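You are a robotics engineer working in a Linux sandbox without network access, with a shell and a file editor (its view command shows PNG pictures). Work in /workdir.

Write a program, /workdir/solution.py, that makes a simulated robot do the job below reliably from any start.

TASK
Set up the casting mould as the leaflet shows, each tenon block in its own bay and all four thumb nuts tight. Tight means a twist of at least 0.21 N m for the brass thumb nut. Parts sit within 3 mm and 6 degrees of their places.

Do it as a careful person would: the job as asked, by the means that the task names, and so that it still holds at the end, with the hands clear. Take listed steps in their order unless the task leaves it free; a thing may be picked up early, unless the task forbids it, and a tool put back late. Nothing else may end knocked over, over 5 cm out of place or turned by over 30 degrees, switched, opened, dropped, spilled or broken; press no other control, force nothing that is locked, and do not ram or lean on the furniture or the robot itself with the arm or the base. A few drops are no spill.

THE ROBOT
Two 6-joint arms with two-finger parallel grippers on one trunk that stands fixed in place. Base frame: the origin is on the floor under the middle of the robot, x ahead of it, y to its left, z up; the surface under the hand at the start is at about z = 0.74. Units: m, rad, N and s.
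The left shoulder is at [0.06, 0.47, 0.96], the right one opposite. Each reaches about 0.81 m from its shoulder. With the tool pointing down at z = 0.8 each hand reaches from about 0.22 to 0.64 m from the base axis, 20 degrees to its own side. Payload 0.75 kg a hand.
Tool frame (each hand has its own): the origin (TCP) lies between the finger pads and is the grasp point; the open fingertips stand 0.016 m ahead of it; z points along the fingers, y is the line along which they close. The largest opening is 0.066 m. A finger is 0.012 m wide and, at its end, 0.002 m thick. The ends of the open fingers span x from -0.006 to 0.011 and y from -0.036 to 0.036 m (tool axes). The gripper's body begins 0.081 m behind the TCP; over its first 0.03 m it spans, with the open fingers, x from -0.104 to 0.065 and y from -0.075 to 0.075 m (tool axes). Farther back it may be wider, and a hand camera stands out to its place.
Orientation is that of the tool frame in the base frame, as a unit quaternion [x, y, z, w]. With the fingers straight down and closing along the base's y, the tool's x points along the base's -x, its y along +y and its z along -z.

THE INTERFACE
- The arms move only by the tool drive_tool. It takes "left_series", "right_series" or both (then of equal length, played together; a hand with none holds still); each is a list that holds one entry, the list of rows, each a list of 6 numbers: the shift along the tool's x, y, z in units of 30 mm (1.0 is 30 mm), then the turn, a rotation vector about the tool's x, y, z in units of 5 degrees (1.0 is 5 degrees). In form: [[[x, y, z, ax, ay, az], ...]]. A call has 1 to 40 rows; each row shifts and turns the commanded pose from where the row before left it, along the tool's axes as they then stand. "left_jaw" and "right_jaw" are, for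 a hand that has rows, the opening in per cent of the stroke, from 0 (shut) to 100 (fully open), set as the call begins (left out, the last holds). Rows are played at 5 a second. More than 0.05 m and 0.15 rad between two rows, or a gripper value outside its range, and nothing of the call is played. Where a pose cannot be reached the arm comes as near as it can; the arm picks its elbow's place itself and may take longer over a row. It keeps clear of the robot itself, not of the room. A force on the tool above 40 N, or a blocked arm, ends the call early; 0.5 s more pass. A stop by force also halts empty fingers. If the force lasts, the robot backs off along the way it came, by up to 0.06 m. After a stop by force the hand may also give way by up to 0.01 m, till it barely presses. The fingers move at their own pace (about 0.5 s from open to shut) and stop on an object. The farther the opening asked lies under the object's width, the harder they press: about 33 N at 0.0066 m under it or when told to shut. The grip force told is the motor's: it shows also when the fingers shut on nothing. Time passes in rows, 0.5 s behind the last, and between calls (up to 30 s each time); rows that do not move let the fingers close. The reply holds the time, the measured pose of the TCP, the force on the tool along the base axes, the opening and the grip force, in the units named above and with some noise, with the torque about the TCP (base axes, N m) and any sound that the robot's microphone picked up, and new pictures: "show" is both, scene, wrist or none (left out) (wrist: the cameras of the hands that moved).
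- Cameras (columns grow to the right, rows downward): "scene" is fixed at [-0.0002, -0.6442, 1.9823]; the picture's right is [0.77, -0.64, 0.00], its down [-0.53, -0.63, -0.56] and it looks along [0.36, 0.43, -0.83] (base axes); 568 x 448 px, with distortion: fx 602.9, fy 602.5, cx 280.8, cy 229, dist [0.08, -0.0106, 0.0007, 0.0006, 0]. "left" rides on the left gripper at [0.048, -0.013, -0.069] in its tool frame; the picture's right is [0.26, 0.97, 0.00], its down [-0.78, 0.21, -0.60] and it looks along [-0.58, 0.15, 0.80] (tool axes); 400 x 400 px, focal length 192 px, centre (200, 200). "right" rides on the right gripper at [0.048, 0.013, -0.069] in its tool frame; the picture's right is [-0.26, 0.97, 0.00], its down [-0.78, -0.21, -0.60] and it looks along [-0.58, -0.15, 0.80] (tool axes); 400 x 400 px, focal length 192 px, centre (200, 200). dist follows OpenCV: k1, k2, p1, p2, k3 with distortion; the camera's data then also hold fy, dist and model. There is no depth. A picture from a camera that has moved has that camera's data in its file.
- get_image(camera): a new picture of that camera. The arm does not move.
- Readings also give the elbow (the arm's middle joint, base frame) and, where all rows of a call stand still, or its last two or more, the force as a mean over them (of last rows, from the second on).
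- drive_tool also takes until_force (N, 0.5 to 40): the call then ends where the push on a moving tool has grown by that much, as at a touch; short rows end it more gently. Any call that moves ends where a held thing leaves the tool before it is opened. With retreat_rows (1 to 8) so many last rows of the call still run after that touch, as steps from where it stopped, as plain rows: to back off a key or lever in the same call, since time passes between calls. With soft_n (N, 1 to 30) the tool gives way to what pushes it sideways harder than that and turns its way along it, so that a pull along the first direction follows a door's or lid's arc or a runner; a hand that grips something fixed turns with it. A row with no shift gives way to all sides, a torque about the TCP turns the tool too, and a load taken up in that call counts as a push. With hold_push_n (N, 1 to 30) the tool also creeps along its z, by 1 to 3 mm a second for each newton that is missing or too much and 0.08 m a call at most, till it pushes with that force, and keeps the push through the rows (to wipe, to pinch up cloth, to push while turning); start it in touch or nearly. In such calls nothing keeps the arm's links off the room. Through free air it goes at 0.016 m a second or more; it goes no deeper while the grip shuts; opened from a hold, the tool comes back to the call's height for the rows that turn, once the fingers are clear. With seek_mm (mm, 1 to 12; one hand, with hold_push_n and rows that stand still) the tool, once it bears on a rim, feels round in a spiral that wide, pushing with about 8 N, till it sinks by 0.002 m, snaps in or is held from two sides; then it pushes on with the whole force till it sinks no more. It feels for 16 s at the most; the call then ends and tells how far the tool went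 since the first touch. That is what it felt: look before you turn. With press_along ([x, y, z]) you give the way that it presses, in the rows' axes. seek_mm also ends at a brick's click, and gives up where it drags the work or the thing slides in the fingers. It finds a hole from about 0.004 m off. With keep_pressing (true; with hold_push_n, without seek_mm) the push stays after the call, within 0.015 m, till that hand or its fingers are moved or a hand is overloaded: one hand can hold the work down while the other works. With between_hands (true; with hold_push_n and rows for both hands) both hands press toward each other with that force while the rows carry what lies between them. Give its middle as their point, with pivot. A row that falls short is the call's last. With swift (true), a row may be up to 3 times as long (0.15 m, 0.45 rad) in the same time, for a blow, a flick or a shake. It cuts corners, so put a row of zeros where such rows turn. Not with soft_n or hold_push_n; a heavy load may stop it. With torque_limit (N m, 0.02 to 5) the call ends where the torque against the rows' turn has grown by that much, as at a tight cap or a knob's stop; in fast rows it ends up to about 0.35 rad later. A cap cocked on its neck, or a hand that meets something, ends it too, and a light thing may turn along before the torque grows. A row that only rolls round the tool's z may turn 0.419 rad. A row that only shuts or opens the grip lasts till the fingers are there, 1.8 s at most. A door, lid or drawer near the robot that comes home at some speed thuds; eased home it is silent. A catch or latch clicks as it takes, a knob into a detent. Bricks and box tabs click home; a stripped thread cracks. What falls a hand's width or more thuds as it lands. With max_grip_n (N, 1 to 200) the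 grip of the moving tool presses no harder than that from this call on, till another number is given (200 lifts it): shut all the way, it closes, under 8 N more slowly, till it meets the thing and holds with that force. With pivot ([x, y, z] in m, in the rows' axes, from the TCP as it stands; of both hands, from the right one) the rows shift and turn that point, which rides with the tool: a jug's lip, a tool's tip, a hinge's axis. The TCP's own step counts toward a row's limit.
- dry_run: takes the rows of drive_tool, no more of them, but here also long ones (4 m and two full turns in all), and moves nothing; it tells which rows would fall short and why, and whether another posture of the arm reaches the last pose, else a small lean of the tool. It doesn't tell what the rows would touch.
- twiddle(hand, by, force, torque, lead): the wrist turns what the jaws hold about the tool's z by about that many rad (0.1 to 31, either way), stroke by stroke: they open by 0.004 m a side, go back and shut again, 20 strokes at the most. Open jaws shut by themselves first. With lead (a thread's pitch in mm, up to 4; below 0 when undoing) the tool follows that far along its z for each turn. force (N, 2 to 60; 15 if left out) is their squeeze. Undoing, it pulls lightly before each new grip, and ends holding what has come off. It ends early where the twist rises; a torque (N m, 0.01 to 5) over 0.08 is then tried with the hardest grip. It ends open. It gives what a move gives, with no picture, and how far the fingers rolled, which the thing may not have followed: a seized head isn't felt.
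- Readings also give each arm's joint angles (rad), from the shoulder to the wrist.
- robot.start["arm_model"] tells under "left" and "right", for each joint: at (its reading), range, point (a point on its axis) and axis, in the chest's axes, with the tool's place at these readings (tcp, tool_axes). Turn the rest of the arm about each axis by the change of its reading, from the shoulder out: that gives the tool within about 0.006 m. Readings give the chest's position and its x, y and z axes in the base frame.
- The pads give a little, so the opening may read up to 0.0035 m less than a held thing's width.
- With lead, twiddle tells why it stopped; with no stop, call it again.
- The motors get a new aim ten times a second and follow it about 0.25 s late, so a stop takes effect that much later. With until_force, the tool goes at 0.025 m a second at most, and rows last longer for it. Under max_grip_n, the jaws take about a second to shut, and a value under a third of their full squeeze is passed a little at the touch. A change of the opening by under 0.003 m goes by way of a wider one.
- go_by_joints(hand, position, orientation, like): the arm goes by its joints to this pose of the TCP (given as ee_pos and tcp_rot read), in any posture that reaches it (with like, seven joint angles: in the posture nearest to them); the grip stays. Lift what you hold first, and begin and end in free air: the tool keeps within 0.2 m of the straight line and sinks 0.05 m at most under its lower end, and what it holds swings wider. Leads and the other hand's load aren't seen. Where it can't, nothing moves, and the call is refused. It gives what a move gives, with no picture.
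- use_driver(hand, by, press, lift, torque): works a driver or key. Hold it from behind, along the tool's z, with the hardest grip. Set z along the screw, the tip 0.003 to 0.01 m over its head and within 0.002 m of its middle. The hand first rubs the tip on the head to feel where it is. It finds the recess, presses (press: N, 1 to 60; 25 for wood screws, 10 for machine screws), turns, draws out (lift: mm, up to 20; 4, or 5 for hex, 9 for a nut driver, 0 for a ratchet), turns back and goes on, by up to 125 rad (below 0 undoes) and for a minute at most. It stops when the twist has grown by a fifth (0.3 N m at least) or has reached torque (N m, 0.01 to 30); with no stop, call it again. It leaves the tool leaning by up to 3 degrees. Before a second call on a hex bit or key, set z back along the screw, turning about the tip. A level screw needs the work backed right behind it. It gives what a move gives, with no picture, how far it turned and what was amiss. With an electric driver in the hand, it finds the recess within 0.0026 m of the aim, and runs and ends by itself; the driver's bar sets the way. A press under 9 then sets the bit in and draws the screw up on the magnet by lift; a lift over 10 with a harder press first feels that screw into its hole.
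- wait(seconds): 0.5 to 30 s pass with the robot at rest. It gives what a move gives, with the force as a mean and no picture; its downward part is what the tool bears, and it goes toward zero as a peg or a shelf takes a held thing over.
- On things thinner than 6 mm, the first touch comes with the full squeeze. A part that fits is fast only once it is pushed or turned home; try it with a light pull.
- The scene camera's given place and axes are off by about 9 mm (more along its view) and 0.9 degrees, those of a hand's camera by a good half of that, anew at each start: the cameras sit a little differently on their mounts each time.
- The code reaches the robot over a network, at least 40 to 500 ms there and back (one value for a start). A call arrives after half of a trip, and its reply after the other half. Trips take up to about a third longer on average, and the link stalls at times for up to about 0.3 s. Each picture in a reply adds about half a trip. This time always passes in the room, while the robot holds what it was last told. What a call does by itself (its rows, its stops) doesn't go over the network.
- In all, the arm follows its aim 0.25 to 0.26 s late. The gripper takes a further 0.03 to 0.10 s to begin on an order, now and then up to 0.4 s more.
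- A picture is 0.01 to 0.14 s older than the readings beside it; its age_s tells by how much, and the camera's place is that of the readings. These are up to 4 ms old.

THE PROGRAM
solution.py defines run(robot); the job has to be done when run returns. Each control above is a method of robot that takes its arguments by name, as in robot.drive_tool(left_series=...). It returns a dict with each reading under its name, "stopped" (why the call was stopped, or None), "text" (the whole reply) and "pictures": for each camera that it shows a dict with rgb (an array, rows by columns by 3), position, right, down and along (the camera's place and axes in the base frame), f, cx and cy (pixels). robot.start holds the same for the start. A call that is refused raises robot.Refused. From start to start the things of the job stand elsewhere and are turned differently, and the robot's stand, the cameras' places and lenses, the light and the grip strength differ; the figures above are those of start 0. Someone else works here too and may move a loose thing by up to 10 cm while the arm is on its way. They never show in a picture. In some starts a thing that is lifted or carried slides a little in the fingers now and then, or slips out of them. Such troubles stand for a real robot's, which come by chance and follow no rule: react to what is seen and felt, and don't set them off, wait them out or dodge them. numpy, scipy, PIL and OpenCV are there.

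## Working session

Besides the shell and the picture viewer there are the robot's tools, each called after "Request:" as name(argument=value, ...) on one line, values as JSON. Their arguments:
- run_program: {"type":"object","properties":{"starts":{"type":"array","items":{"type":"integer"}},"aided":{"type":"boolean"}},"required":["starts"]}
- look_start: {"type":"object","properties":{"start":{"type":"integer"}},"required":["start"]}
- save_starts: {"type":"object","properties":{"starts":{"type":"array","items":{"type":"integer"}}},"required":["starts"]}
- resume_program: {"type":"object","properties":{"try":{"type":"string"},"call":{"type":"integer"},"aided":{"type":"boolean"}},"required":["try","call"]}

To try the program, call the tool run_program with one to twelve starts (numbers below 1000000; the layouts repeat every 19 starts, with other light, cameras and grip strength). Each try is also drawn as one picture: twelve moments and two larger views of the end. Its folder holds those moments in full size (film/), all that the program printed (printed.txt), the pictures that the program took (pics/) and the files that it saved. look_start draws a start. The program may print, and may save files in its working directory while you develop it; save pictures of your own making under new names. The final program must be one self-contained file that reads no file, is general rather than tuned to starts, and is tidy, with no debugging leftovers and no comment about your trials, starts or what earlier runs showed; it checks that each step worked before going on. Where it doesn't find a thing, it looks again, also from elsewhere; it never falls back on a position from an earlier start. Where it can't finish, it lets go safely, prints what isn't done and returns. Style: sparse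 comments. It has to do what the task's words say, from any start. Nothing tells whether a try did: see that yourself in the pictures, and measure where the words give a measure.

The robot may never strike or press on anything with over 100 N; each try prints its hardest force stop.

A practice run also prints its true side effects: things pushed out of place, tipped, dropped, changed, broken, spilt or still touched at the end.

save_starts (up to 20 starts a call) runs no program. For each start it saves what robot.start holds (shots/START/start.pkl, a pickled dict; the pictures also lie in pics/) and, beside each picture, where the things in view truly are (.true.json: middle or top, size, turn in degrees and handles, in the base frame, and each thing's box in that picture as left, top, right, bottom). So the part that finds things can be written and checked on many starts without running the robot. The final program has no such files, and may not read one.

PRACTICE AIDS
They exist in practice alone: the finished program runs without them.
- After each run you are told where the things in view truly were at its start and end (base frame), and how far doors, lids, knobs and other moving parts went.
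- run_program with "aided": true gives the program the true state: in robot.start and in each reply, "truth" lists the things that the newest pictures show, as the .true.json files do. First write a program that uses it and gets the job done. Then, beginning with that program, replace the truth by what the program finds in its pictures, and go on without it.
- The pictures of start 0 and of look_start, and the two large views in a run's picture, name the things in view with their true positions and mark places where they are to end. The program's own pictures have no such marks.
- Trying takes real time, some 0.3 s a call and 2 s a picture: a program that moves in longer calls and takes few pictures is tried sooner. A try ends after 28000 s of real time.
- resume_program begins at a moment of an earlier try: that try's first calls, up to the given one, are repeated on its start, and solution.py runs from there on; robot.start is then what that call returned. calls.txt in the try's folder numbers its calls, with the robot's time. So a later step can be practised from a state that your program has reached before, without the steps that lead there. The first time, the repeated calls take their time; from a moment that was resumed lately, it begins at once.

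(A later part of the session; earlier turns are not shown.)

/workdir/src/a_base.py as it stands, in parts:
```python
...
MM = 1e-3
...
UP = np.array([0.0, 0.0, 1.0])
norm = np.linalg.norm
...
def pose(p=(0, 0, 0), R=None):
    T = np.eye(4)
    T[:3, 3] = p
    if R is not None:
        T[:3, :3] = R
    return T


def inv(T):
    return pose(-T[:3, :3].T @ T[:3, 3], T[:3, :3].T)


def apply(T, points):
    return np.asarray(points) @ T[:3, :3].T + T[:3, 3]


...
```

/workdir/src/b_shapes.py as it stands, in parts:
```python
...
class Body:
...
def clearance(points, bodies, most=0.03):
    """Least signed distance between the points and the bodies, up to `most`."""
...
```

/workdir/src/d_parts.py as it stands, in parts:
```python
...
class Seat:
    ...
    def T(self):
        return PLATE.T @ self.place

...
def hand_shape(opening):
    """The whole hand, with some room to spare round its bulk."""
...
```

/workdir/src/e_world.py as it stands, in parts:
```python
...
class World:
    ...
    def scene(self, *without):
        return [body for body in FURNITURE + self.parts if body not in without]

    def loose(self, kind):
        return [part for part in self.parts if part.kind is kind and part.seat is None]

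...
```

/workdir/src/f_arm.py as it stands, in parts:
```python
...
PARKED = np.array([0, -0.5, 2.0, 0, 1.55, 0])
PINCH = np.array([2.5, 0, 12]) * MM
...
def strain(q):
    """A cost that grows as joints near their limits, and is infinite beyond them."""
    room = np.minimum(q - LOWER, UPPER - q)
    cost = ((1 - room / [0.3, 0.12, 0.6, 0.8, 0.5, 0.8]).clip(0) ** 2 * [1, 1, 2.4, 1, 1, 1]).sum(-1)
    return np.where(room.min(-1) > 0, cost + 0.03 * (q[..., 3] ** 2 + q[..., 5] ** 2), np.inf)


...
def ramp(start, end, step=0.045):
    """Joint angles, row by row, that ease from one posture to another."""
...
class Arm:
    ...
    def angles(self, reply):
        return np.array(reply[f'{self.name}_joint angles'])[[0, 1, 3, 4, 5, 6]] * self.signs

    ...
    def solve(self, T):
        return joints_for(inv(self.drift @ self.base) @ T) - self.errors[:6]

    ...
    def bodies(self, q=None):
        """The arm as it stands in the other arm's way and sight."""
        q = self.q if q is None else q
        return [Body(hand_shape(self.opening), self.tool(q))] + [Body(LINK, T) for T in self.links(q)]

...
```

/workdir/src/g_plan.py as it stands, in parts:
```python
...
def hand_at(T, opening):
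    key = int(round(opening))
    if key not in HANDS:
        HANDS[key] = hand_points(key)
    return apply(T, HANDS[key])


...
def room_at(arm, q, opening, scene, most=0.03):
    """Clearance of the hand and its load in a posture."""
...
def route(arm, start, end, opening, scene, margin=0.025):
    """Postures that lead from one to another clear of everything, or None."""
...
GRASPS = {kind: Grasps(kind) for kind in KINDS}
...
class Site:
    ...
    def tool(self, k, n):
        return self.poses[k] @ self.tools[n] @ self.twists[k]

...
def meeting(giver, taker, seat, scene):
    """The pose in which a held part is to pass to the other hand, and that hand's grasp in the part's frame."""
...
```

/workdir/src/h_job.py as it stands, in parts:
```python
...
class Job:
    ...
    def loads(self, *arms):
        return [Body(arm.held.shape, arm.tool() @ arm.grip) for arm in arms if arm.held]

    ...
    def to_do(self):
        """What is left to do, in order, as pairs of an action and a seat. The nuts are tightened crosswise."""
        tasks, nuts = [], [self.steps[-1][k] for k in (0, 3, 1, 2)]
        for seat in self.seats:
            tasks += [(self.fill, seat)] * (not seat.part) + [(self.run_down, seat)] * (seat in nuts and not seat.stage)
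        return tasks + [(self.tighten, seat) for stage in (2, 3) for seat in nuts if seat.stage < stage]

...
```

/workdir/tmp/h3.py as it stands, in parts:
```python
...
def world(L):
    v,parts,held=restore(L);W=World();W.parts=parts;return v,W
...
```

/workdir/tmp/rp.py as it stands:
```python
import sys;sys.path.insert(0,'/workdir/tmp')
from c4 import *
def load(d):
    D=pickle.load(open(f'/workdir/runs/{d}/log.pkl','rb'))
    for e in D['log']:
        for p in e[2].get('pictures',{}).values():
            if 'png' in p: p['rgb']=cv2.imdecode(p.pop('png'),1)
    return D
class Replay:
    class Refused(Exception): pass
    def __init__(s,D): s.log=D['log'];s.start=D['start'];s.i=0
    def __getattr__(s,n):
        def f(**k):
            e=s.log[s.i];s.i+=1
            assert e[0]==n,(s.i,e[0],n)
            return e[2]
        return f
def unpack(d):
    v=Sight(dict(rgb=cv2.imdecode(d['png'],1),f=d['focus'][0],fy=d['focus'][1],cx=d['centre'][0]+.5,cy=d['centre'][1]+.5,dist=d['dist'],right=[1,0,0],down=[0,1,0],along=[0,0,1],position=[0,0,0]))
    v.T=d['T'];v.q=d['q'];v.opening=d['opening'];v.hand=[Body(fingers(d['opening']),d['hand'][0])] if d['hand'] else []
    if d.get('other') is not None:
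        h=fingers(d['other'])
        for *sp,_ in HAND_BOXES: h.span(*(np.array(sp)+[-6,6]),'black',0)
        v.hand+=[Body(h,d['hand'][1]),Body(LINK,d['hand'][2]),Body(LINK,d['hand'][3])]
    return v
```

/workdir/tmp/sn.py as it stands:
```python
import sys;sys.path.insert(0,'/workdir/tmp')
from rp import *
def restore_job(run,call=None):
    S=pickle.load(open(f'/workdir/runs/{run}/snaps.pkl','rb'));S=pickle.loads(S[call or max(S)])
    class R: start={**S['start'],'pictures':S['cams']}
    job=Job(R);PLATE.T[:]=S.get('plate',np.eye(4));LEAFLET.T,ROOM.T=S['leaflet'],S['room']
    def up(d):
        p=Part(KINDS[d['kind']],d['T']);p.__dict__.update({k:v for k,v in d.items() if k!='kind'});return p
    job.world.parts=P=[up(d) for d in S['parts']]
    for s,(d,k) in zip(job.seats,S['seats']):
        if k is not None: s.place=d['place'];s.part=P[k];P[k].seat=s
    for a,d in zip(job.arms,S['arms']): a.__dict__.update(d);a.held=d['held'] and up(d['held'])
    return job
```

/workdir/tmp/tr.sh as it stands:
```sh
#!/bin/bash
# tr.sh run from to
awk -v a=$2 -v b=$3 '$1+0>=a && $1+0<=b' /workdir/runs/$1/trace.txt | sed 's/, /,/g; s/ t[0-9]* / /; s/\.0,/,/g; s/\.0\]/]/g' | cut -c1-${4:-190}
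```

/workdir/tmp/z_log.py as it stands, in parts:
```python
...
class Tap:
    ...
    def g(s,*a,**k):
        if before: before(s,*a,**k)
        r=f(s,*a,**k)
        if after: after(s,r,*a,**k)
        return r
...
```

```bash
cd /workdir && export OPENBLAS_NUM_THREADS=1 && sed -n 270,280p src/h_job.py; cat tmp/h5.py; cat tmp/z_log.py; tmp/tr.sh 029_start5 55 80 200
```

```text
        where, grasp, direct = meeting(giver, taker, seat, self.world.scene())
        self.travel(giver, giver.solve(where @ inv(giver.grip)))
        if not self.move(taker, taker.solve(where @ grasp @ pose(-0.06 * UP)), width + 22):
            raise Trouble(f'no clear way for the {taker.name} arm')
        self.look(giver, taker)
        tool = giver.tool() @ giver.grip @ grasp
        taker.land(tool @ pose(-0.025 * UP), TIPS, 2 * MM, 3, way=tool[:3, 2])
        taker.glide(tool, 5 * MM)
        grip = inv(taker.tool()) @ giver.tool() @ giver.grip
        taker.set_jaw(0, 3)
        if not width - 4.5 < taker.opening < width + 4:
from sn import *
import time
np.set_printoptions(suppress=True,linewidth=200,precision=2)
rng=np.random.default_rng(1)
for trial in range(10):
    kind=(END_WALL,BAY_WALL,BAR)[trial%3]
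    job=restore_job('027_start22',{END_WALL:150,BAY_WALL:227,BAR:309}[kind]);seat=job.to_do()[0][1];part=job.world.loose(kind)[0]
    for a in job.arms: a.q=a.wanted=PARKED
    while True:
        xy=rng.uniform((-.23,-.4),(.1,.35));R=rot_z(rng.uniform(0,6.3))@rot_x(rng.choice([-1,1])*np.pi/2)
        part.T=pose((*xy,level_under(np.r_[xy,.2],FURNITURE)+kind.depth(R)+1e-4),R)
        if clearance(apply(part.T,kind.skin*.98),job.world.scene(part))>0: break
    t=time.time();plan=plan_for(job.arms,part,seat,job.world.scene(part));t1=time.time()
    if not plan: print(kind.name,part.T[:3,3],'none');continue
    g=plan.arm;job.world.parts.remove(part);g.held=part;g.grip=squared_up(kind,inv(plan.tool)@part.T);g.width=g.opening=plan.width;k=job.other(g)
    print(kind.name,part.T[:3,3]*1e3,g.name,'c%.1f lean%.0f'%(plan.cost,np.degrees(np.arccos(-plan.tool[2,2]))),apply(inv(g.grip),PINCH)*1e3,'op',plan.opening,'%.0fs'%(t1-t),end=' | ')
    if abs(g.grip[1,2])<.7: print('regular');continue
    w,gr,d=meeting(g,k,seat,job.world.scene());t2=time.time()
    qg=g.solve(w@inv(g.grip));qk=k.solve(w@gr@pose(-.06*UP))
    r1=route(g,g.solve(shifted(plan.tool,HOVER*UP)),qg,g.opening,job.world.scene()+k.bodies());g.q=qg
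    r2=route(k,PARKED,qk,40,job.world.scene()+g.bodies()+job.loads(g))
    print(w[:3,3]*1e3,w[:3,0],apply(gr,PINCH)*1e3,'leans',np.degrees(np.arccos(-np.array([(w@inv(g.grip))[2,2],(w@gr)[2,2]]))).round(),'st',strain(np.array([qg,qk])),d,r1 and len(r1),r2 and len(r2),'%.0fs'%(t2-t1))

import pickle, time as _t, traceback, functools
np.set_printoptions(suppress=True,linewidth=200,precision=2)
class Tap:
    """dev only: logs every call"""
    def __init__(s,r): s.r=r;s.start=r.start;s.Refused=r.Refused;s.log=[];s.tag='';s.time=0
    def __getattr__(s,n):
        def f(**k):
            if s.time>G.get('cap',9e9): raise TimeoutError('cap')
            o=getattr(s.r,n)(**k);s.time=o.get('time') or s.time
            c=dict(o)
            if o.get('pictures'): c['pictures']={m:{a:b for a,b in p.items() if a!='rgb'} for m,p in o['pictures'].items()}
            s.log.append((n,k,c,s.tag,[(a.aim.copy(),a.errors.copy()) for a in s.__dict__.get('arms',[])]));return o
        return f
    def save(s,**extra): pickle.dump(dict(log=s.log,start=s.start,**extra),open('log.pkl','wb'))
def pack(v): return dict(png=cv2.imencode('.png',v.rgb.astype(np.uint8))[1],T=v.T,focus=v.focus,centre=v.centre,dist=v.dist,q=getattr(v,'q',None),opening=getattr(v,'opening',None),hand=[h.T for h in v.hand],other=getattr(v,'other',None))
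TR=[];LOOKS=[];G={}
def note(*a): TR.append('%d t%.0f '%(len(G['R'].log),G['R'].time)+' '.join(str(x) for x in a))
def mm(x,n=1): return (np.asarray(x)*1e3).round(n).tolist()
def gp(A,B): g=gap(A,B);return '%s%s'%(mm(g[:3]),(g[3:]/DEG).round(1).tolist())
def hook(cls,name,before=None,after=None):
    f=getattr(cls,name)
    def g(s,*a,**k):
        if before: before(s,*a,**k)
        r=f(s,*a,**k)
        if after: after(s,r,*a,**k)
        return r
    setattr(cls,name,g)
def _look(job,V,*arms):
    arm=arms[0];h=arm.held;n=len(LOOKS)
    for v,a in zip(V,arms):
        v.other=job.other(a).opening;H=[b.held for b in job.arms if b.held]
        LOOKS.append(dict(call=len(G['R'].log),view=pack(v),arm=a.name,leaflet=LEAFLET.T,plate=PLATE.T.copy(),parts=[(KINDS.index(p.kind),p.T,p.seat is not None) for p in job.world.parts],held=(KINDS.index(H[0].kind),H[0].T) if H else None,tool=a.tool(),grip=a.grip))
    dr=[norm(a.tool()[:3,3]-(inv(a.drift)@a.tool())[:3,3]) for a in arms]
    note(' look#%d'%n,'cam',np.round(G['cam'][-len(arms):],2).tolist(),'dr',mm(dr),'pl',mm(PLATE.T[:2,3])+[round(float(yaw_of(PLATE.T)/DEG),1)],*(('held'+G['J'],gp(G.get('grip',arm.grip),arm.grip),'at',mm(h.T[:3,3]),'w%.1f'%arm.opening) if h else ()))
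hook(Job,'look',lambda j,a,*b:G.update(grip=a.grip),_look)
hook(Arm,'place_view',after=lambda s,r,*a:G.setdefault('cam',[]).append(r[1]))
hook(Arm,'miss',after=lambda s,r,*a:G.setdefault('m',[]).append(float(round(r*1e3,1))))
hook(Arm,'land',lambda s,*a,**k:G.update(m=[]),lambda s,r,*a,**k:note(' land',G['m']))
hook(Job,'peck',after=lambda s,r,arm,seat,mouth,k:note('  peck',k%4,gp(mouth,arm.tool()@arm.grip)))
hook(Job,'slide_in',lambda s,arm,seat,*a:note('  sunk',mm(s.sunk(arm,seat))),lambda s,r,arm,seat,*a:r and note('  in',mm(s.sunk(arm,seat))))
hook(Job,'hang_in',lambda s,arm,seat,*a:note('  sunk',mm(s.sunk(arm,seat))),lambda s,r,arm,seat,g,mouth,*a:note('  in' if r else '  out',mm(s.sunk(arm,seat)),'y',mm(gap(mouth,arm.tool()@arm.grip)[1]),'sway',mm(s.sway[arm])))
hook(Job,'hand_over',lambda s,g,seat:note('HAND OVER',g.name),lambda s,r,g,seat:note(' handed',r,mm(apply(inv(s.other(g).grip),PINCH)),'w%.1f'%s.other(g).opening))
hook(Job,'follow_slots',after=lambda s,r,seat,v:note('  slots',mm(seat.T[:2,3]),'%.2f'%(yaw_of(seat.T)/DEG-90),[gp(e.T,e.part.T) for e in s.steps[1]]))
hook(Job,'check_seat',after=lambda s,r,seat,*a:(seat.part and (G.get('insp') or seat.kind is END_WALL and any(b.part for b in s.steps[2]))) or note(' SEATED' if seat.part else ' NOT SEATED',seat,G.pop('J',''),'' if seat.part else gp(seat.T,seat.kind.nearest(a[0].T,seat.T))+' fit%.2f'%a[0].fit))
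hook(Job,'search',lambda s,k,*a:note('search',k.name),lambda s,r,k,*a:note(' searched',[(mm(p.T[:3,3],0),round(tilt_of(p.T)/DEG),round(p.fit,2)) for p in s.world.loose(k)]))
hook(World,'judge',after=lambda s,r,p,v,f,T:G.update(J='%s%s'%(np.round(f,2).tolist(),r.round(2).tolist())))
hook(Job,'recover',lambda s:note('recover'))
hook(Job,'watch',after=lambda s,r,arm,sights,*p:note(' watch',len(r),mm(r[-1].camera(r[-1].q)[0][:3,3],0)))
hook(Job,'fill',lambda s,seat:snap(s,str(seat)))
def _choose(j,r,seat):
    p,part=r;note('plan',part.kind.name,mm(part.T[:3,3],0),'tilt%.0f'%(tilt_of(part.T)/DEG),p.arm.name,'c%.1f'%p.cost,'lean%.0f'%np.degrees(np.arccos(min(1,-p.tool[2,2]))),mm(apply(inv(part.T)@p.tool,PINCH),0),'direct' if p.direct else 'stop')
hook(Job,'choose',after=_choose)
hook(World,'confirm',lambda s,p,v:G.update(T=p.T),lambda s,r,p,v:note(' confirm',r,'fit%.2f'%p.fit,gp(G['T'],p.kind.nearest(p.T,G['T']))))
hook(Job,'take',after=lambda s,r,plan,part:note(' taken',gp(inv(plan.tool)@G['pT'],plan.arm.grip)),before=lambda s,plan,part:G.update(pT=part.T))
hook(Job,'insert',lambda s,arm,seat:note('insert',seat))
hook(Job,'put_down',lambda s,*a:note('put down'))
_T0=Trouble.__init__
def _tr(s,*a): _T0(s,*a);note('TROUBLE',*[str(x).replace('stopped: stopped','stopped').replace('the force on the tool passed its limit at','FORCE')[:80] for x in a])
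Trouble.__init__=_tr
SNAPS={};RESUME=None
def pk(p): return dict(kind=KINDS.index(p.kind),**{k:v for k,v in p.__dict__.items() if k not in('kind','shape','views','seat')})
def snap(job,name=''):
    seats=[s for st in job.steps for s in st];P=job.world.parts
    SNAPS[len(G['R'].log)]=pickle.dumps(dict(name=name,plate=PLATE.T.copy(),leaflet=LEAFLET.T,room=ROOM.T,parts=[pk(p) for p in P],seats=[({k:v for k,v in s.__dict__.items() if k not in('kind','part')},P.index(s.part) if s.part in P else None) for s in seats],
        arms=[{**{k:v for k,v in a.__dict__.items() if k not in('robot','held','reply','other','view')},'held':a.held and pk(a.held)} for a in job.arms],start={k:v for k,v in G['R'].start.items() if k!='pictures'},cams={n:{**p,'rgb':np.zeros((2,2,3),np.uint8)} for n,p in G['R'].start['pictures'].items()}))
    note('SNAP',name)
def up(d):
    p=Part(KINDS[d['kind']],d['T']);p.__dict__.update({k:v for k,v in d.items() if k!='kind'});return p
def unsnap(job,S):
    PLATE.T[:]=S.get('plate',np.eye(4));LEAFLET.T,ROOM.T=S['leaflet'],S['room'];job.world.parts=P=[up(d) for d in S['parts']]
    for s,(d,k) in zip([s for st in job.steps for s in st],S['seats']):
        s.__dict__.update({a:b for a,b in d.items() if a not in('entry',) and (k is not None or s.kind is not NUT)})
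        if k is not None: s.part=P[k];P[k].seat=s
    for a,d in zip(job.arms,S['arms']): a.__dict__.update(d);a.held=d['held'] and up(d['held'])
def session(robot,body):
    R=Tap(robot);G['R']=R
    if RESUME:
        S=pickle.loads(RESUME);R.start={**S['start'],'pictures':S['cams']}
    job=Job(R);R.arms=job.arms;t=_t.process_time()
    if RESUME: unsnap(job,S)
    import builtins;globals()['print']=lambda *a:None if 'mm on the plate:' in str(a[0]) else note('PRINT',*a)
    try: body(job)
    except Exception as e: note(traceback.format_exc()[-900:]);builtins.print('EXC',repr(e))
    builtins.print('seated',sum(s.part is not None for st in job.steps for s in st),'stages',[s.stage for s in job.steps[-1]],'troubles',sum('TROUBLE' in l for l in TR),'cpu %.0f'%(_t.process_time()-t))
    R.save(looks=LOOKS,views=[pack(v) for v in G.get('V',[])]);open('trace.txt','w').write('\n'.join(TR)+'\n');pickle.dump(SNAPS,open('snaps.pkl','wb'))
hook(Job,'survey',after=lambda j,V:(G.update(V=V),note('survey',[len(a.fixes) for a in j.arms],[len(j.world.loose(k)) for k in KINDS])))

def _tw(a,r):
    x=a.reply;n=a.name;G['tw']='tw%.2f Mz%.2f F%s w%.1f g%.0f'%(r,x[n+'_torque'][2],np.round(x[n+'_wrist_force']).astype(int).tolist(),a.opening,x[n+'_grip_force']);G['tp']=apply(a.tool(),PINCH)
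    G['tw']+=' '.join(l for l in x['text'].split('\n') if not l.startswith(('left','right','time','chest')))
hook(Arm,'twist',after=_tw)
def _turn(j,r,st,att,jaw):
    spot=st.seat.T[:3,3]+4*MM*UP;note('  turn',len(att)-1,jaw,G['tw'],'end',mm(G['tp']-spot),'back',mm(apply(st.arm.tool(),PINCH)-spot))
hook(Job,'turn',after=_turn)
hook(Job,'gauge',after=lambda j,r,a,s:note('  gap',mm(r,2),mm(s.part.T[:2,3]-s.T[:2,3])))
hook(Stroke,'__init__',after=lambda s,r,*a:note('NUT',s.arm.name[0].upper(),'/%.0f'%np.degrees(np.arccos(min(1,-s.long[0][2,2]))),'arc%.0f'%((len(s.long)-1)*7.5)))
hook(Job,'run_down',lambda s,seat:snap(s,'run '+str(seat)))
hook(Job,'tighten',lambda s,seat:snap(s,'tighten '+str(seat)),lambda s,r,seat:note('NUT twist %.2f'%seat.twist))
hook(Job,'inspect',lambda s:G.update(insp=1),lambda s,r:G.update(insp=0))
58 laid [-225,120,23.1]
60  look#5 cam [0.48] dr [0.3] pl [0.6,-0.9,0.1]
60 SNAP end wall at (0,-83) mm on the plate
60 plan end wall [-225,288,13] tilt34 left c0.8 lean39 [-8,-0,8] direct
62  look#6 cam [0.48] dr [0.5] pl [0.6,-0.7,0.1]
62  confirm True fit0.42 [11.7,48.8,-17.2][1.7,55.6,-2.5]
62 plan end wall [-213,336,-4] tilt90 left c16.3 lean11 [-0,-1,0] stop
64  look#7 cam [0.55] dr [0.3] pl [0.6,-0.7,0.1]
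64  confirm True fit0.54 [-2.5,-49.5,0.2][0,-0.1,0.1]
64 plan end wall [-215,287,-4] tilt90 left c16.2 lean10 [0,1,0] stop
66  look#8 cam [0.63] dr [0.4] pl [0.6,-0.7,0.1]
66  confirm True fit0.57 [-0,0,0.2][-0,0.1,-0.1]
67  land [0.5]
71  look#9 cam [0.61] dr [0.5] pl [0.6,-0.7,0.1] held[0.68,0.68,0.69][0.77,0.77,0.78] [1.4,-0.3,-0.2][-0.1,0.8,-0.3] at [-215.6,287.4,40.7] w45.8
71  taken [1.2,-0.3,-0][-0.3,0.7,-0.4]
71 HAND OVER left
72 TROUBLE no clear way for the right arm
72 recover
73  look#10 cam [0.47] dr [0.7] pl [0.6,-0.7,0.1] held[0.61,0.61,0.6][0.7,0.7,0.7] [-1.4,0.6,1.2][0.4,-0.4,0.2] at [-198.3,-123.2,145] w45.8
73 put down
75  look#11 cam [0.7] dr [0.4] pl [0.6,-0.7,0.1] held[0.48,0.48,0.48][0.55,0.55,0.55] [0.9,-0.5,-1.4][-0.3,1,-0.2] at [-225.2,289,68.9] w45.8
76  land [1.8]
80 SNAP end wall at (0,-83) mm on the plate
80 plan end wall [-222,289,-4] tilt90 left c16.2 lean5 [1,-2,-0] stop
```

```bash
cd /workdir/tmp && export OPENBLAS_NUM_THREADS=1 && cat > d7.py <<'E'
from sn import *
np.set_printoptions(suppress=True,linewidth=200,precision=2)
L=pickle.load(open('/workdir/runs/029_start5/log.pkl','rb'))
job=restore_job('029_start5',80);seat=job.to_do()[0][1]
lk=L['looks'][9];g,k=job.arms;part=min(job.world.loose(END_WALL),key=lambda p:norm(p.T[:3,3]-[-.22,.29,0]))
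job.world.parts.remove(part);g.held=part;g.grip=lk['grip'];g.q=lk['view']['q'];g.opening=g.width=46
k.q=k.angles(L['log'][70][2]) if 'right_ee_pos' in L['log'][70][2] else PARKED
print(k.q,g.q)
w,gr,d=meeting(g,k,seat,job.world.scene())
qg=g.solve(w@inv(g.grip));qk=k.solve(w@gr@pose(-.06*UP));print(w,d,qg,qk,strain(qk),k.solve(w@gr));g.q=qg
sc=job.world.scene()+g.bodies()+job.loads(g)
print([room_at(k,q,66,sc)*1e3 for q in (k.q,qk)],[room_at(k,q,38,sc)*1e3 for q in (k.q,qk)])
print([(round(room_at(k,q,66,sc)*1e3),(k.tool(q)[:3,3]*1e3).round().tolist()) for q in ramp(k.q,qk,0.03)])
print([[round(room_at(k,q,66,[b])*1e3) for b in g.bodies()+job.loads(g)] for q in (k.q,qk)])
E
python3 d7.py
```

```text
[ 0.   -0.5   2.    0.    1.55  0.  ] [-0.11  0.06  2.54 -0.31  0.61 -1.36]
[[-1.   -0.   -0.   -0.15]
 [ 0.   -0.71 -0.71 -0.12]
 [ 0.   -0.71  0.71  0.15]
 [ 0.    0.    0.    1.  ]] False [-0.77  0.52  1.55 -0.94  0.91 -0.13] [0.72 0.27 1.94 1.33 0.69 1.32] 0.10966258597175867 [0.81 0.43 1.82 1.42 0.61 1.27]
[30.0, np.float64(26.294827407846057)] [30.0, np.float64(27.145010735693024)]
[(30, [-203.0, -582.0, 319.0]), (30, [-193.0, -565.0, 314.0]), (30, [-185.0, -548.0, 309.0]), (30, [-177.0, -530.0, 305.0]), (30, [-170.0, -513.0, 301.0]), (30, [-164.0, -495.0, 297.0]), (30, [-159.0, -477.0, 293.0]), (30, [-154.0, -459.0, 289.0]), (30, [-150.0, -441.0, 286.0]), (30, [-147.0, -423.0, 283.0]), (30, [-144.0, -405.0, 279.0]), (30, [-141.0, -388.0, 276.0]), (30, [-139.0, -371.0, 272.0]), (30, [-138.0, -354.0, 269.0]), (30, [-137.0, -338.0, 265.0]), (30, [-136.0, -322.0, 261.0]), (30, [-136.0, -306.0, 256.0]), (30, [-136.0, -291.0, 251.0]), (30, [-136.0, -276.0, 246.0]), (30, [-137.0, -262.0, 240.0]), (30, [-138.0, -248.0, 234.0]), (30, [-139.0, -235.0, 227.0]), (30, [-141.0, -222.0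, 220.0]), (30, [-143.0, -210.0, 212.0]), (30, [-145.0, -198.0, 203.0]), (30, [-148.0, -187.0, 194.0]), (26, [-149.0, -182.0, 189.0])]
[[30, 30, 30, 30], [26, 30, 30, 30]]
```

```bash
cd /workdir/tmp && export OPENBLAS_NUM_THREADS=1 && cat >> d7.py <<'E'
lk=L['looks'][10];g.q=lk['view']['q'];g.grip=lk['grip'];w=g.tool()@g.grip;print(w)
sc=job.world.scene()+g.bodies()+job.loads(g)
G_=GRASPS[END_WALL]
for n,T in enumerate(G_.tools):
    q=k.solve(w@T);qk=k.solve(w@T@pose(-.06*UP))
    if strain(q)<1.0 and min(clearance(hand_at(T, G_.widths[n] + e), [Body(hand_shape(66), inv(g.grip))]) for e in (0, 22)) > 7 * MM:
        print(n,apply(T,PINCH)*1e3,qk,round(strain(qk),2),round(room_at(k,qk,66,sc)*1e3),bool(route(k,PARKED,qk,66,sc)))
E
python3 d7.py | tail -30
```

```text
[ 0.   -0.5   2.    0.    1.55  0.  ] [-0.11  0.06  2.54 -0.31  0.61 -1.36]
[[-1.   -0.   -0.   -0.15]
 [ 0.   -0.71 -0.71 -0.12]
 [ 0.   -0.71  0.71  0.15]
 [ 0.    0.    0.    1.  ]] False [-0.77  0.52  1.55 -0.94  0.91 -0.13] [0.72 0.27 1.94 1.33 0.69 1.32] 0.10966258597175867 [0.81 0.43 1.82 1.42 0.61 1.27]
[30.0, np.float64(26.294827407846057)] [30.0, np.float64(27.145010735693024)]
[(30, [-203.0, -582.0, 319.0]), (30, [-193.0, -565.0, 314.0]), (30, [-185.0, -548.0, 309.0]), (30, [-177.0, -530.0, 305.0]), (30, [-170.0, -513.0, 301.0]), (30, [-164.0, -495.0, 297.0]), (30, [-159.0, -477.0, 293.0]), (30, [-154.0, -459.0, 289.0]), (30, [-150.0, -441.0, 286.0]), (30, [-147.0, -423.0, 283.0]), (30, [-144.0, -405.0, 279.0]), (30, [-141.0, -388.0, 276.0]), (30, [-139.0, -371.0, 272.0]), (30, [-138.0, -354.0, 269.0]), (30, [-137.0, -338.0, 265.0]), (30, [-136.0, -322.0, 261.0]), (30, [-136.0, -306.0, 256.0]), (30, [-136.0, -291.0, 251.0]), (30, [-136.0, -276.0, 246.0]), (30, [-137.0, -262.0, 240.0]), (30, [-138.0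, -248.0, 234.0]), (30, [-139.0, -235.0, 227.0]), (30, [-141.0, -222.0, 220.0]), (30, [-143.0, -210.0, 212.0]), (30, [-145.0, -198.0, 203.0]), (30, [-148.0, -187.0, 194.0]), (26, [-149.0, -182.0, 189.0])]
[[30, 30, 30, 30], [26, 30, 30, 30]]
[[-0.87 -0.34 -0.36 -0.2 ]
 [ 0.5  -0.62 -0.61 -0.12]
 [-0.01 -0.7   0.71  0.14]
 [ 0.    0.    0.    1.  ]]Traceback (most recent call last):
  File "/workdir/tmp/d7.py", line 21, in <module>
    print(n,apply(T,PINCH)*1e3,qk,round(strain(qk),2),round(room_at(k,qk,66,sc)*1e3),bool(route(k,PARKED,qk,66,sc)))
                                  ~~~~~^^^^^^^^^^^^^^
TypeError: type numpy.ndarray doesn't define __round__ method
```

```bash
cd /workdir/tmp && export OPENBLAS_NUM_THREADS=1 && sed -i 's/round(strain(qk),2)/round(float(strain(qk)),2)/' d7.py && python3 d7.py | tail -n +12 | head -30
```

```text
 [ 0.    0.    0.    1.  ]]
338 [47.  0.  8.] [ 1.31  0.08  2.05 -0.69  0.31 -0.71] 0.71 27 True
339 [47.  0. 15.] [ 1.31  0.06  2.06 -0.67  0.32 -0.73] 0.67 29 True
340 [54.  0.  8.] [ 1.33  0.09  2.04 -0.72  0.32 -0.67] 0.67 28 True
341 [54.  0. 15.] [ 1.33  0.07  2.05 -0.7   0.33 -0.68] 0.63 30 True
354 [39.  0.  8.] [ 1.41  0.13  1.99 -1.    0.53 -0.34] 0.18 28 True
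355 [39.  0. 15.] [ 1.42  0.11  2.01 -0.99  0.54 -0.36] 0.17 30 True
356 [47.  0.  8.] [ 1.43  0.14  1.98 -1.01  0.54 -0.33] 0.16 29 True
357 [47.  0. 15.] [ 1.44  0.12  1.99 -0.99  0.55 -0.34] 0.14 30 True
358 [54.  0.  8.] [ 1.45  0.15  1.97 -1.01  0.56 -0.32] 0.14 30 True
359 [54.  0. 15.] [ 1.46  0.13  1.98 -0.99  0.57 -0.33] 0.13 30 True
372 [39.  0.  8.] [ 1.52  0.23  1.9  -1.1   0.77 -0.2 ] 0.04 28 True
373 [39.  0. 15.] [ 1.52  0.2   1.91 -1.09  0.78 -0.21] 0.04 30 True
374 [47.  0.  8.] [ 1.54  0.24  1.89 -1.09  0.79 -0.19] 0.04 30 True
375 [47.  0. 15.] [ 1.54  0.22  1.9  -1.08  0.8  -0.2 ] 0.04 30 True
376 [54.  0.  8.] [ 1.55  0.25  1.87 -1.09  0.8  -0.19] 0.04 30 True
377 [54.  0. 15.] [ 1.56  0.22  1.88 -1.08  0.81 -0.2 ] 0.04 30 True
390 [39.  0.  8.] [ 1.59  0.34  1.78 -1.13  1.   -0.13] 0.04 30 True
391 [39.  0. 15.] [ 1.6   0.32  1.79 -1.12  1.01 -0.14] 0.04 30 True
392 [47.  0.  8.] [ 1.61  0.36  1.76 -1.12  1.02 -0.13] 0.04 30 True
393 [47.  0. 15.] [ 1.62  0.34  1.77 -1.11  1.03 -0.14] 0.04 30 True
394 [54.  0.  8.] [ 1.62  0.37  1.74 -1.11  1.03 -0.13] 0.04 30 True
395 [54.  0. 15.] [ 1.63  0.35  1.76 -1.11  1.04 -0.14] 0.04 30 True
408 [39.  0.  8.] [ 1.64  0.48  1.63 -1.14  1.22 -0.11] 0.04 30 True
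409 [39.  0. 15.] [ 1.65  0.46  1.64 -1.13  1.23 -0.11] 0.04 30 True
410 [47.  0.  8.] [ 1.66  0.49  1.6  -1.13  1.23 -0.12] 0.04 30 True
411 [47.  0. 15.] [ 1.67  0.47  1.62 -1.12  1.24 -0.12] 0.04 30 True
412 [54.  0.  8.] [ 1.67  0.51  1.58 -1.12  1.25 -0.12] 0.04 30 True
413 [54.  0. 15.] [ 1.68  0.49  1.6  -1.12  1.25 -0.12] 0.04 30 True
426 [39.  0.  8.] [ 1.67  0.63  1.45 -1.15  1.43 -0.12] 0.04 30 True
```

```bash
cd /workdir && sed -n '/^class Edges/,$p' src/c_vision.py; tmp/tr.sh 029_start0 150 215 170 | tail -42
```

```text
class Edges:
    """Visible model edge points of some bodies, and the picture's edges found across each of them."""

    def __init__(self, view, bodies, scene, pitch=5.0):
        parts = [outline(body, view, pitch) for body in bodies]
        rows = np.vstack(parts)
        index = np.repeat(np.arange(len(parts)), [len(p) for p in parts])
        eye = view.T[:3, 3]
        pixel = view.project(rows[:, :3])
        along = view.project(rows[:, :3] + 1e-4 * rows[:, 3:6]) - pixel
        depth = (rows[:, :3] - eye) @ view.T[:3, 2]
        seen = view.inside(pixel) & (depth > 0.015) & (norm(along, axis=1) > 1.5e-5 * view.focus[0] / np.abs(depth))
        rows, index, pixel, along, depth = rows[seen], index[seen], pixel[seen], unit(along[seen]), depth[seen]
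        across = along @ [[0, 1], [-1, 0]]
        count = len(rows)
        offsets = np.array([-0.05, 0.05, -1.7, 1.7])[:, None, None]
        probes = view.rays(pixel + offsets * across) if count else np.zeros((0, 3))
        hit, stuff, normal, _ = cast(scene, eye, probes)
        hit, stuff, normal = hit.reshape(4, count), stuff.reshape(4, count), normal.reshape(4, count, 3)
        with np.errstate(invalid='ignore'):
            step = np.abs(hit[0] - hit[1]) > 2 * MM
        real = (stuff[0] != stuff[1]) | ((normal[0] * normal[1]).sum(1) < 0.8) | step | (rows[:, 7] > 0)
        seen = real & (hit[:2].min(0) > depth * 0.992 - 0.3 * MM)
        black = MATERIAL['black']
        own = (stuff[:2] == black).any(0) & (np.abs(hit[:2].min(0) - depth) < 2 * MM)
        seen &= own | ~(stuff[2:] == black).any(0)
        shade = LOG_COLOUR[stuff[2:]] + np.log(0.62 + 0.38 * normal[2:, :, 2:].clip(-0.5, 1))
        expect = contrast_space(shade[1] - shade[0])
        recess = rows[:, 7] > 0
        inward = view.project(rows[:, :3] + 1e-4 * np.cross(UP, rows[:, 3:6])) - pixel
        expect[recess] = -0.12 * np.sign((inward * across).sum(1))[recess, None]
        expect[(stuff[2:] == 0).any(0)] = 0
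        crowded = (stuff[:2] != stuff[2:]).any(0) | ((normal[:2] * normal[2:]).sum(2) < 0.5).any(0) & (stuff[:2] > 0).all(0)
        scale = view.focus[0] / depth[seen]
        self.view, self.grain = view, 1 + 2 * int(0.5 * bodies[0].shape.grain * scale.max(initial=0) + 0.25)
        self.slack = np.maximum(SLACK * scale, 1)[:, None]
        self.point, self.index, self.pixel = rows[seen, :3], index[seen], pixel[seen]
        self.along, self.across, self.expect = along[seen], across[seen], expect[seen]
        self.weight = (rows[:, 6] * np.where(crowded, 0.35, 1.0))[seen]
        steps = np.eye(3)[:, None] * 1e-5
        self.slope = ((view.project(self.point + steps) - self.pixel) * self.across).sum(2).T / 1e-5

    def jacobian(self, centre):
        """Pixels that each point moves across its edge for a nudge about `centre`."""
        return np.hstack([self.slope, np.cross(self.point - centre, self.slope)])

    def search(self, reach, keep=6):
        s = np.arange(-reach - 2.5, reach + 2.6, 0.5)
        if not len(self.pixel):
            self.offset = self.score = np.zeros((0, keep))
            return self
        line = self.pixel[:, None] + s[:, None] * self.across[:, None]
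        profile = sum(self.view.colours(line + t * self.along[:, None], self.grain) for t in (-1.2, 0, 1.2)) / 3
        change = norm(profile[:, 2:] - profile[:, :-2], axis=2)
        before, here, after = change[:, 2:-4], change[:, 3:-3], change[:, 4:-2]
        step = contrast_space(np.log(profile[:, 8:] + 12) - np.log(profile[:, :-8] + 12))
        size, wanted = norm(step, axis=2), norm(self.expect, axis=1)[:, None]
        cosine = (unit(step) * unit(self.expect)[:, None]).sum(2)
        trust = (wanted / 0.35).clip(0, 1)
        match = trust * ((cosine + 0.3) / 1.3).clip(0, 1) ** 2 + (1 - trust) * (0.5 + 0.4 * cosine * (wanted > 0.05))
        strong = size ** 2 / (size ** 2 + (0.06 + 0.3 * wanted) ** 2)
        peak = (here >= before) & (here > after) & (here > 2.0) & self.view.inside(line[:, 4:-4], 1)
        score = peak * match * strong
        offset = s[4:-4] + 0.25 * (before - after) / np.minimum(before - 2 * here + after, -1e-6)
        best = np.argsort(-score, axis=1)[:, :keep]
        self.score = np.take_along_axis(score, best, 1)
        self.offset = np.where(self.score > 0, np.take_along_axis(offset, best, 1), 0)
        return self


def solve_edges(J, offset, score, weight, mean, cov, widely, starts=3):
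    """The step that lays the model's edges on the picture's: step, information, mean support."""
    root = np.linalg.cholesky(cov)
    K = J @ root
    centre = np.linalg.solve(root, mean)
    size = np.sqrt(np.average((K ** 2).sum(1), weights=weight))

    def support(x, sigma):
        return score * np.exp(-0.5 * ((offset - (K @ x)[:, None]) / sigma) ** 2)

    guesses, blur = [np.zeros(len(mean))], min(size, 1.6)
    if size > 2.0 and widely:
        blur = max(1.5, size / 7)
        cells = np.arange(-48, 48.1, 0.75)
        table = (score[..., None] * np.exp(-0.5 * ((offset[..., None] - cells) / blur) ** 2)).max(1) * weight[:, None]
        some = np.arange(len(K))[::max(1, len(K) // 400)]
        swarm = centre + 1.2 * RANDOM.standard_normal((2500, len(mean)))
        for jitter in (0.35, 0.15, 0):
            cell = ((swarm @ K[some].T + 48) / 0.75 + 0.5).astype(int).clip(0, len(cells) - 1)
            merit = table[some, cell].sum(1) / weight[some].sum() - 0.003 * ((swarm - centre) ** 2).sum(1)
            best = swarm[np.argsort(-merit)[:40]]
            swarm = np.vstack([best, np.repeat(best, 25, 0) + jitter * RANDOM.standard_normal((1000, len(mean)))])
        for x in best:
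            if len(guesses) <= starts and all(np.std(K @ (x - g)) > 1.5 for g in guesses):
                guesses.append(x)
    results = []
    for x in guesses:
        for sigma in np.r_[np.geomspace(max(blur, 0.7), 0.55, 7), 0.55, 0.55]:
            share = support(x, sigma)
            share /= share.sum(1, keepdims=True) + 0.12
            w = weight * EDGE_WORTH / sigma ** 2
            info = (K.T * (w * share.sum(1))) @ K
            x = np.linalg.solve(info + np.eye(len(x)), K.T @ (w * (share * offset).sum(1)) + centre)
        fit = support(x, 0.8).max(1)
        results.append((np.average(fit, weights=weight) - 0.003 * ((x - centre) ** 2).sum(), x, info, fit))
    _, x, info, fit = max(results, key=lambda r: r[0])
    back = np.linalg.inv(root)
    return root @ x, back.T @ info @ back, fit


def search_reach(J, cov):
    return float(np.clip(np.ceil(2.5 * np.sqrt(np.percentile(((J @ cov) * J).sum(1), 80))), 3, 45))


def locate_camera(view, scene, cov, play=1e-3):
    """Refine view.T against the tray and the plate, which may have slid by `play` mm. Gives information and support."""
    start, plate, level = view.T.copy(), PLATE.T.copy(), np.eye(6)[[0, 1, 5]]
    held = [inv(start) @ body.T for body in view.hand]
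    now = cov = block_diag(cov, level @ spread(play, 0.4 * play) @ level.T)
    for attempt in range(5):
        edges = Edges(view, LANDMARKS, scene + view.hand)
        if len(edges.point) < 25:
            PLATE.T[:] = plate
            return np.zeros((6, 6)), 0.0
        on_plate = edges.index > 0
        J = np.hstack([-edges.jacobian(view.T[:3, 3]), edges.jacobian(PLATE.T[:3, 3]) @ level.T * on_plate[:, None]])
        edges.search(search_reach(J, now))
        back = np.r_[gap(view.T, start), level @ gap(PLATE.T, plate)]
        step, info, fit = solve_edges(J, edges.offset, edges.score, edges.weight, back, cov, attempt == 0)
        view.T, PLATE.T[:] = nudged(view.T, step[:6]), nudged(PLATE.T, step[6:] @ level)
        for body, grip in zip(view.hand, held):
            body.T = view.T @ grip
        moved = np.std(J @ step)
        now = cov * min(1.0, (1.2 + 0.2 * moved) ** 2 / np.mean(((J @ cov) * J).sum(1)))
        if moved < 0.35:
            break
    if fit @ on_plate < 25:
        PLATE.T[:] = plate
    unsure = np.linalg.inv(info[6:, 6:] + np.linalg.inv(cov[6:, 6:]))
    return info[:6, :6] - info[:6, 6:] @ unsure @ info[6:, :6], float(np.average(fit, weights=edges.weight))


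def locate_body(body, views, scene, cov):
    """Refine body.T against its edges in the views. Gives its covariance and the support."""
    start, now = body.T.copy(), cov
    for attempt in range(5):
        found = [Edges(view, [body], scene + view.hand, 3.0) for view in views]
        J = np.vstack([edges.jacobian(body.T[:3, 3]) for edges in found])
        if len(J) < 8:
            body.T = start
            return cov, 0.0
        reach = min(search_reach(J, now), 24)
        found = [edges.search(reach) for edges in found]
        offset, score, weight, slack = (np.concatenate([getattr(edges, name) for edges in found])
                                        for name in ('offset', 'score', 'weight', 'slack'))
        step, info, fit = solve_edges(J / slack, offset / slack, score, weight, gap(body.T, start), cov, attempt == 0)
        body.T = nudged(body.T, step)
        moved = np.std(J @ step)
        now = cov * min(1.0, (1.2 + 0.2 * moved) ** 2 / np.mean(((J @ cov) * J).sum(1)))
        if moved < 0.3:
            break
    return np.linalg.inv(np.linalg.inv(cov) + info), float(np.average(fit, weights=weight))


171  look#39 cam [0.58,0.51] dr [0.2,0.1] pl [-0,0,-0] held[0.59,0.59,0.6][0.64,0.64,0.64] [-0,-0.1,-0.9][-0,0,0.3] at [24.7,0.5,104.9] w9.0
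171   sunk [-21.4,-21.4,-20.4,-20.4]
171   out [-21.4,-21.4,-20.4,-20.4] y 0.5 sway -0.1
171   slots [23.2,-0.4] -0.35 ['[-0.3,-0.7,-0][0,-0,-0]','[0.7,0,0][0.1,0,0.1]']
174  land [2.4,2,0.7]
175   peck 1 [-0.8,0.4,-7.4][0,-0.4,0.1]
177  look#41 cam [0.57,0.53] dr [0.2,0.1] pl [-0.2,0,-0] held[0.7,0.7,0.7][0.75,0.75,0.76] [-0.3,0.1,0.2][-0.1,-0,-0] at [23.2,-1.5,77] w9.0
177   sunk [7.1,7,7,6.9]
177   in [7.1,7,7,6.9] y -1.2 sway -0.7
182  look#43 cam [0.55,0.48] dr [0.2,0.1] pl [-0,0,-0.1]
182  SEATED bay wall at (23,0) mm on the plate [0.68,0.39][0.74,0.42] 
182 SNAP bay wall at (-23,0) mm on the plate
182 plan bay wall [37,255,21] tilt0 left c0.5 lean20 [12,0,7] direct
184  look#45 cam [0.48] dr [0.2] pl [-0.7,0.7,0.1]
184  confirm True fit0.64 [-0.2,-0.3,-0][-0.1,0.2,-0.2]
185  land [1.2]
189  look#46 cam [0.57] dr [0.3] pl [-0.7,0.7,0.1] held[0.3,0.3,0.31][0.34,0.34,0.35] [0.1,-0.3,0.3][0.1,0.1,-0.2] at [37.2,256.3,64.2] w8.8
189  taken [0.1,-0.3,-0.7][0.1,-0.3,-0.2]
189 insert bay wall at (-23,0) mm on the plate
192  watch 2 [-227,-48,203]
194  look#47 cam [0.51,0.47] dr [0.1,0.1] pl [0,0,-0] held[0.37,0.37,0.37][0.34,0.34,0.33] [-0.6,-0.2,-0.8][-0.4,0.6,0.2] at [-23.7,0.3,103.9] w8.8
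194   sunk [-18.5,-18.4,-21.4,-21.4]
194   out [-18.5,-18.4,-21.4,-21.4] y 0.3 sway -0.7
194   slots [-22.9,-0.3] 0.08 ['[0.2,-0.7,0][0.2,0,0]','[-0.1,0.2,-0][0.2,-0,-0]']
196  land [3.6,1]
197   peck 1 [-1.4,0.3,-8.9][-0.2,0.2,0]
199  look#49 cam [0.53,0.49] dr [0.5,0.1] pl [0,-0,-0.1] held[0.57,0.57,0.57][0.53,0.53,0.53] [-0.1,0.1,0.2][0.2,-0.1,0.1] at [-22.1,1,74.6] w8.8
199   sunk [9,8.9,9.9,9.9]
199   in [9,8.9,9.9,9.9] y 1.3 sway -0.0
204  look#51 cam [0.53,0.44] dr [0.4,0.2] pl [0.2,-0,-0.2]
204  SEATED bay wall at (-23,0) mm on the plate [0.72,0.55][0.77,0.57] 
204 SNAP bay wall at (-69,0) mm on the plate
204 plan bay wall [-225,-120,22] tilt35 right c0.6 lean39 [-12,0,7] direct
206  look#53 cam [0.53] dr [0.2] pl [0.8,1.2,0.1]
206  confirm True fit0.85 [-2.1,0.6,-29.2][-0.2,55.4,0.5]
206 plan bay wall [-227,-120,-7] tilt90 right c17.0 lean15 [-2,5,-0] stop
209  look#54 cam [0.55] dr [0.2] pl [1.5,2,0.4]
209  confirm True fit0.85 [0,0.1,-0.1][-0,0,-0]
211  land [2.5,0.8]
215  look#55 cam [0.57] dr [0.2] pl [1.5,2,0.4] held[0.81,0.81,0.82][0.91,0.91,0.92] [0,0.3,-0.9][0.7,-0.4,2] at [-226.4,-121.6,35.2] w41.7
215  taken [-0.9,0.6,-0.7][-4.5,-0.6,0.7]
215 HAND OVER right
```

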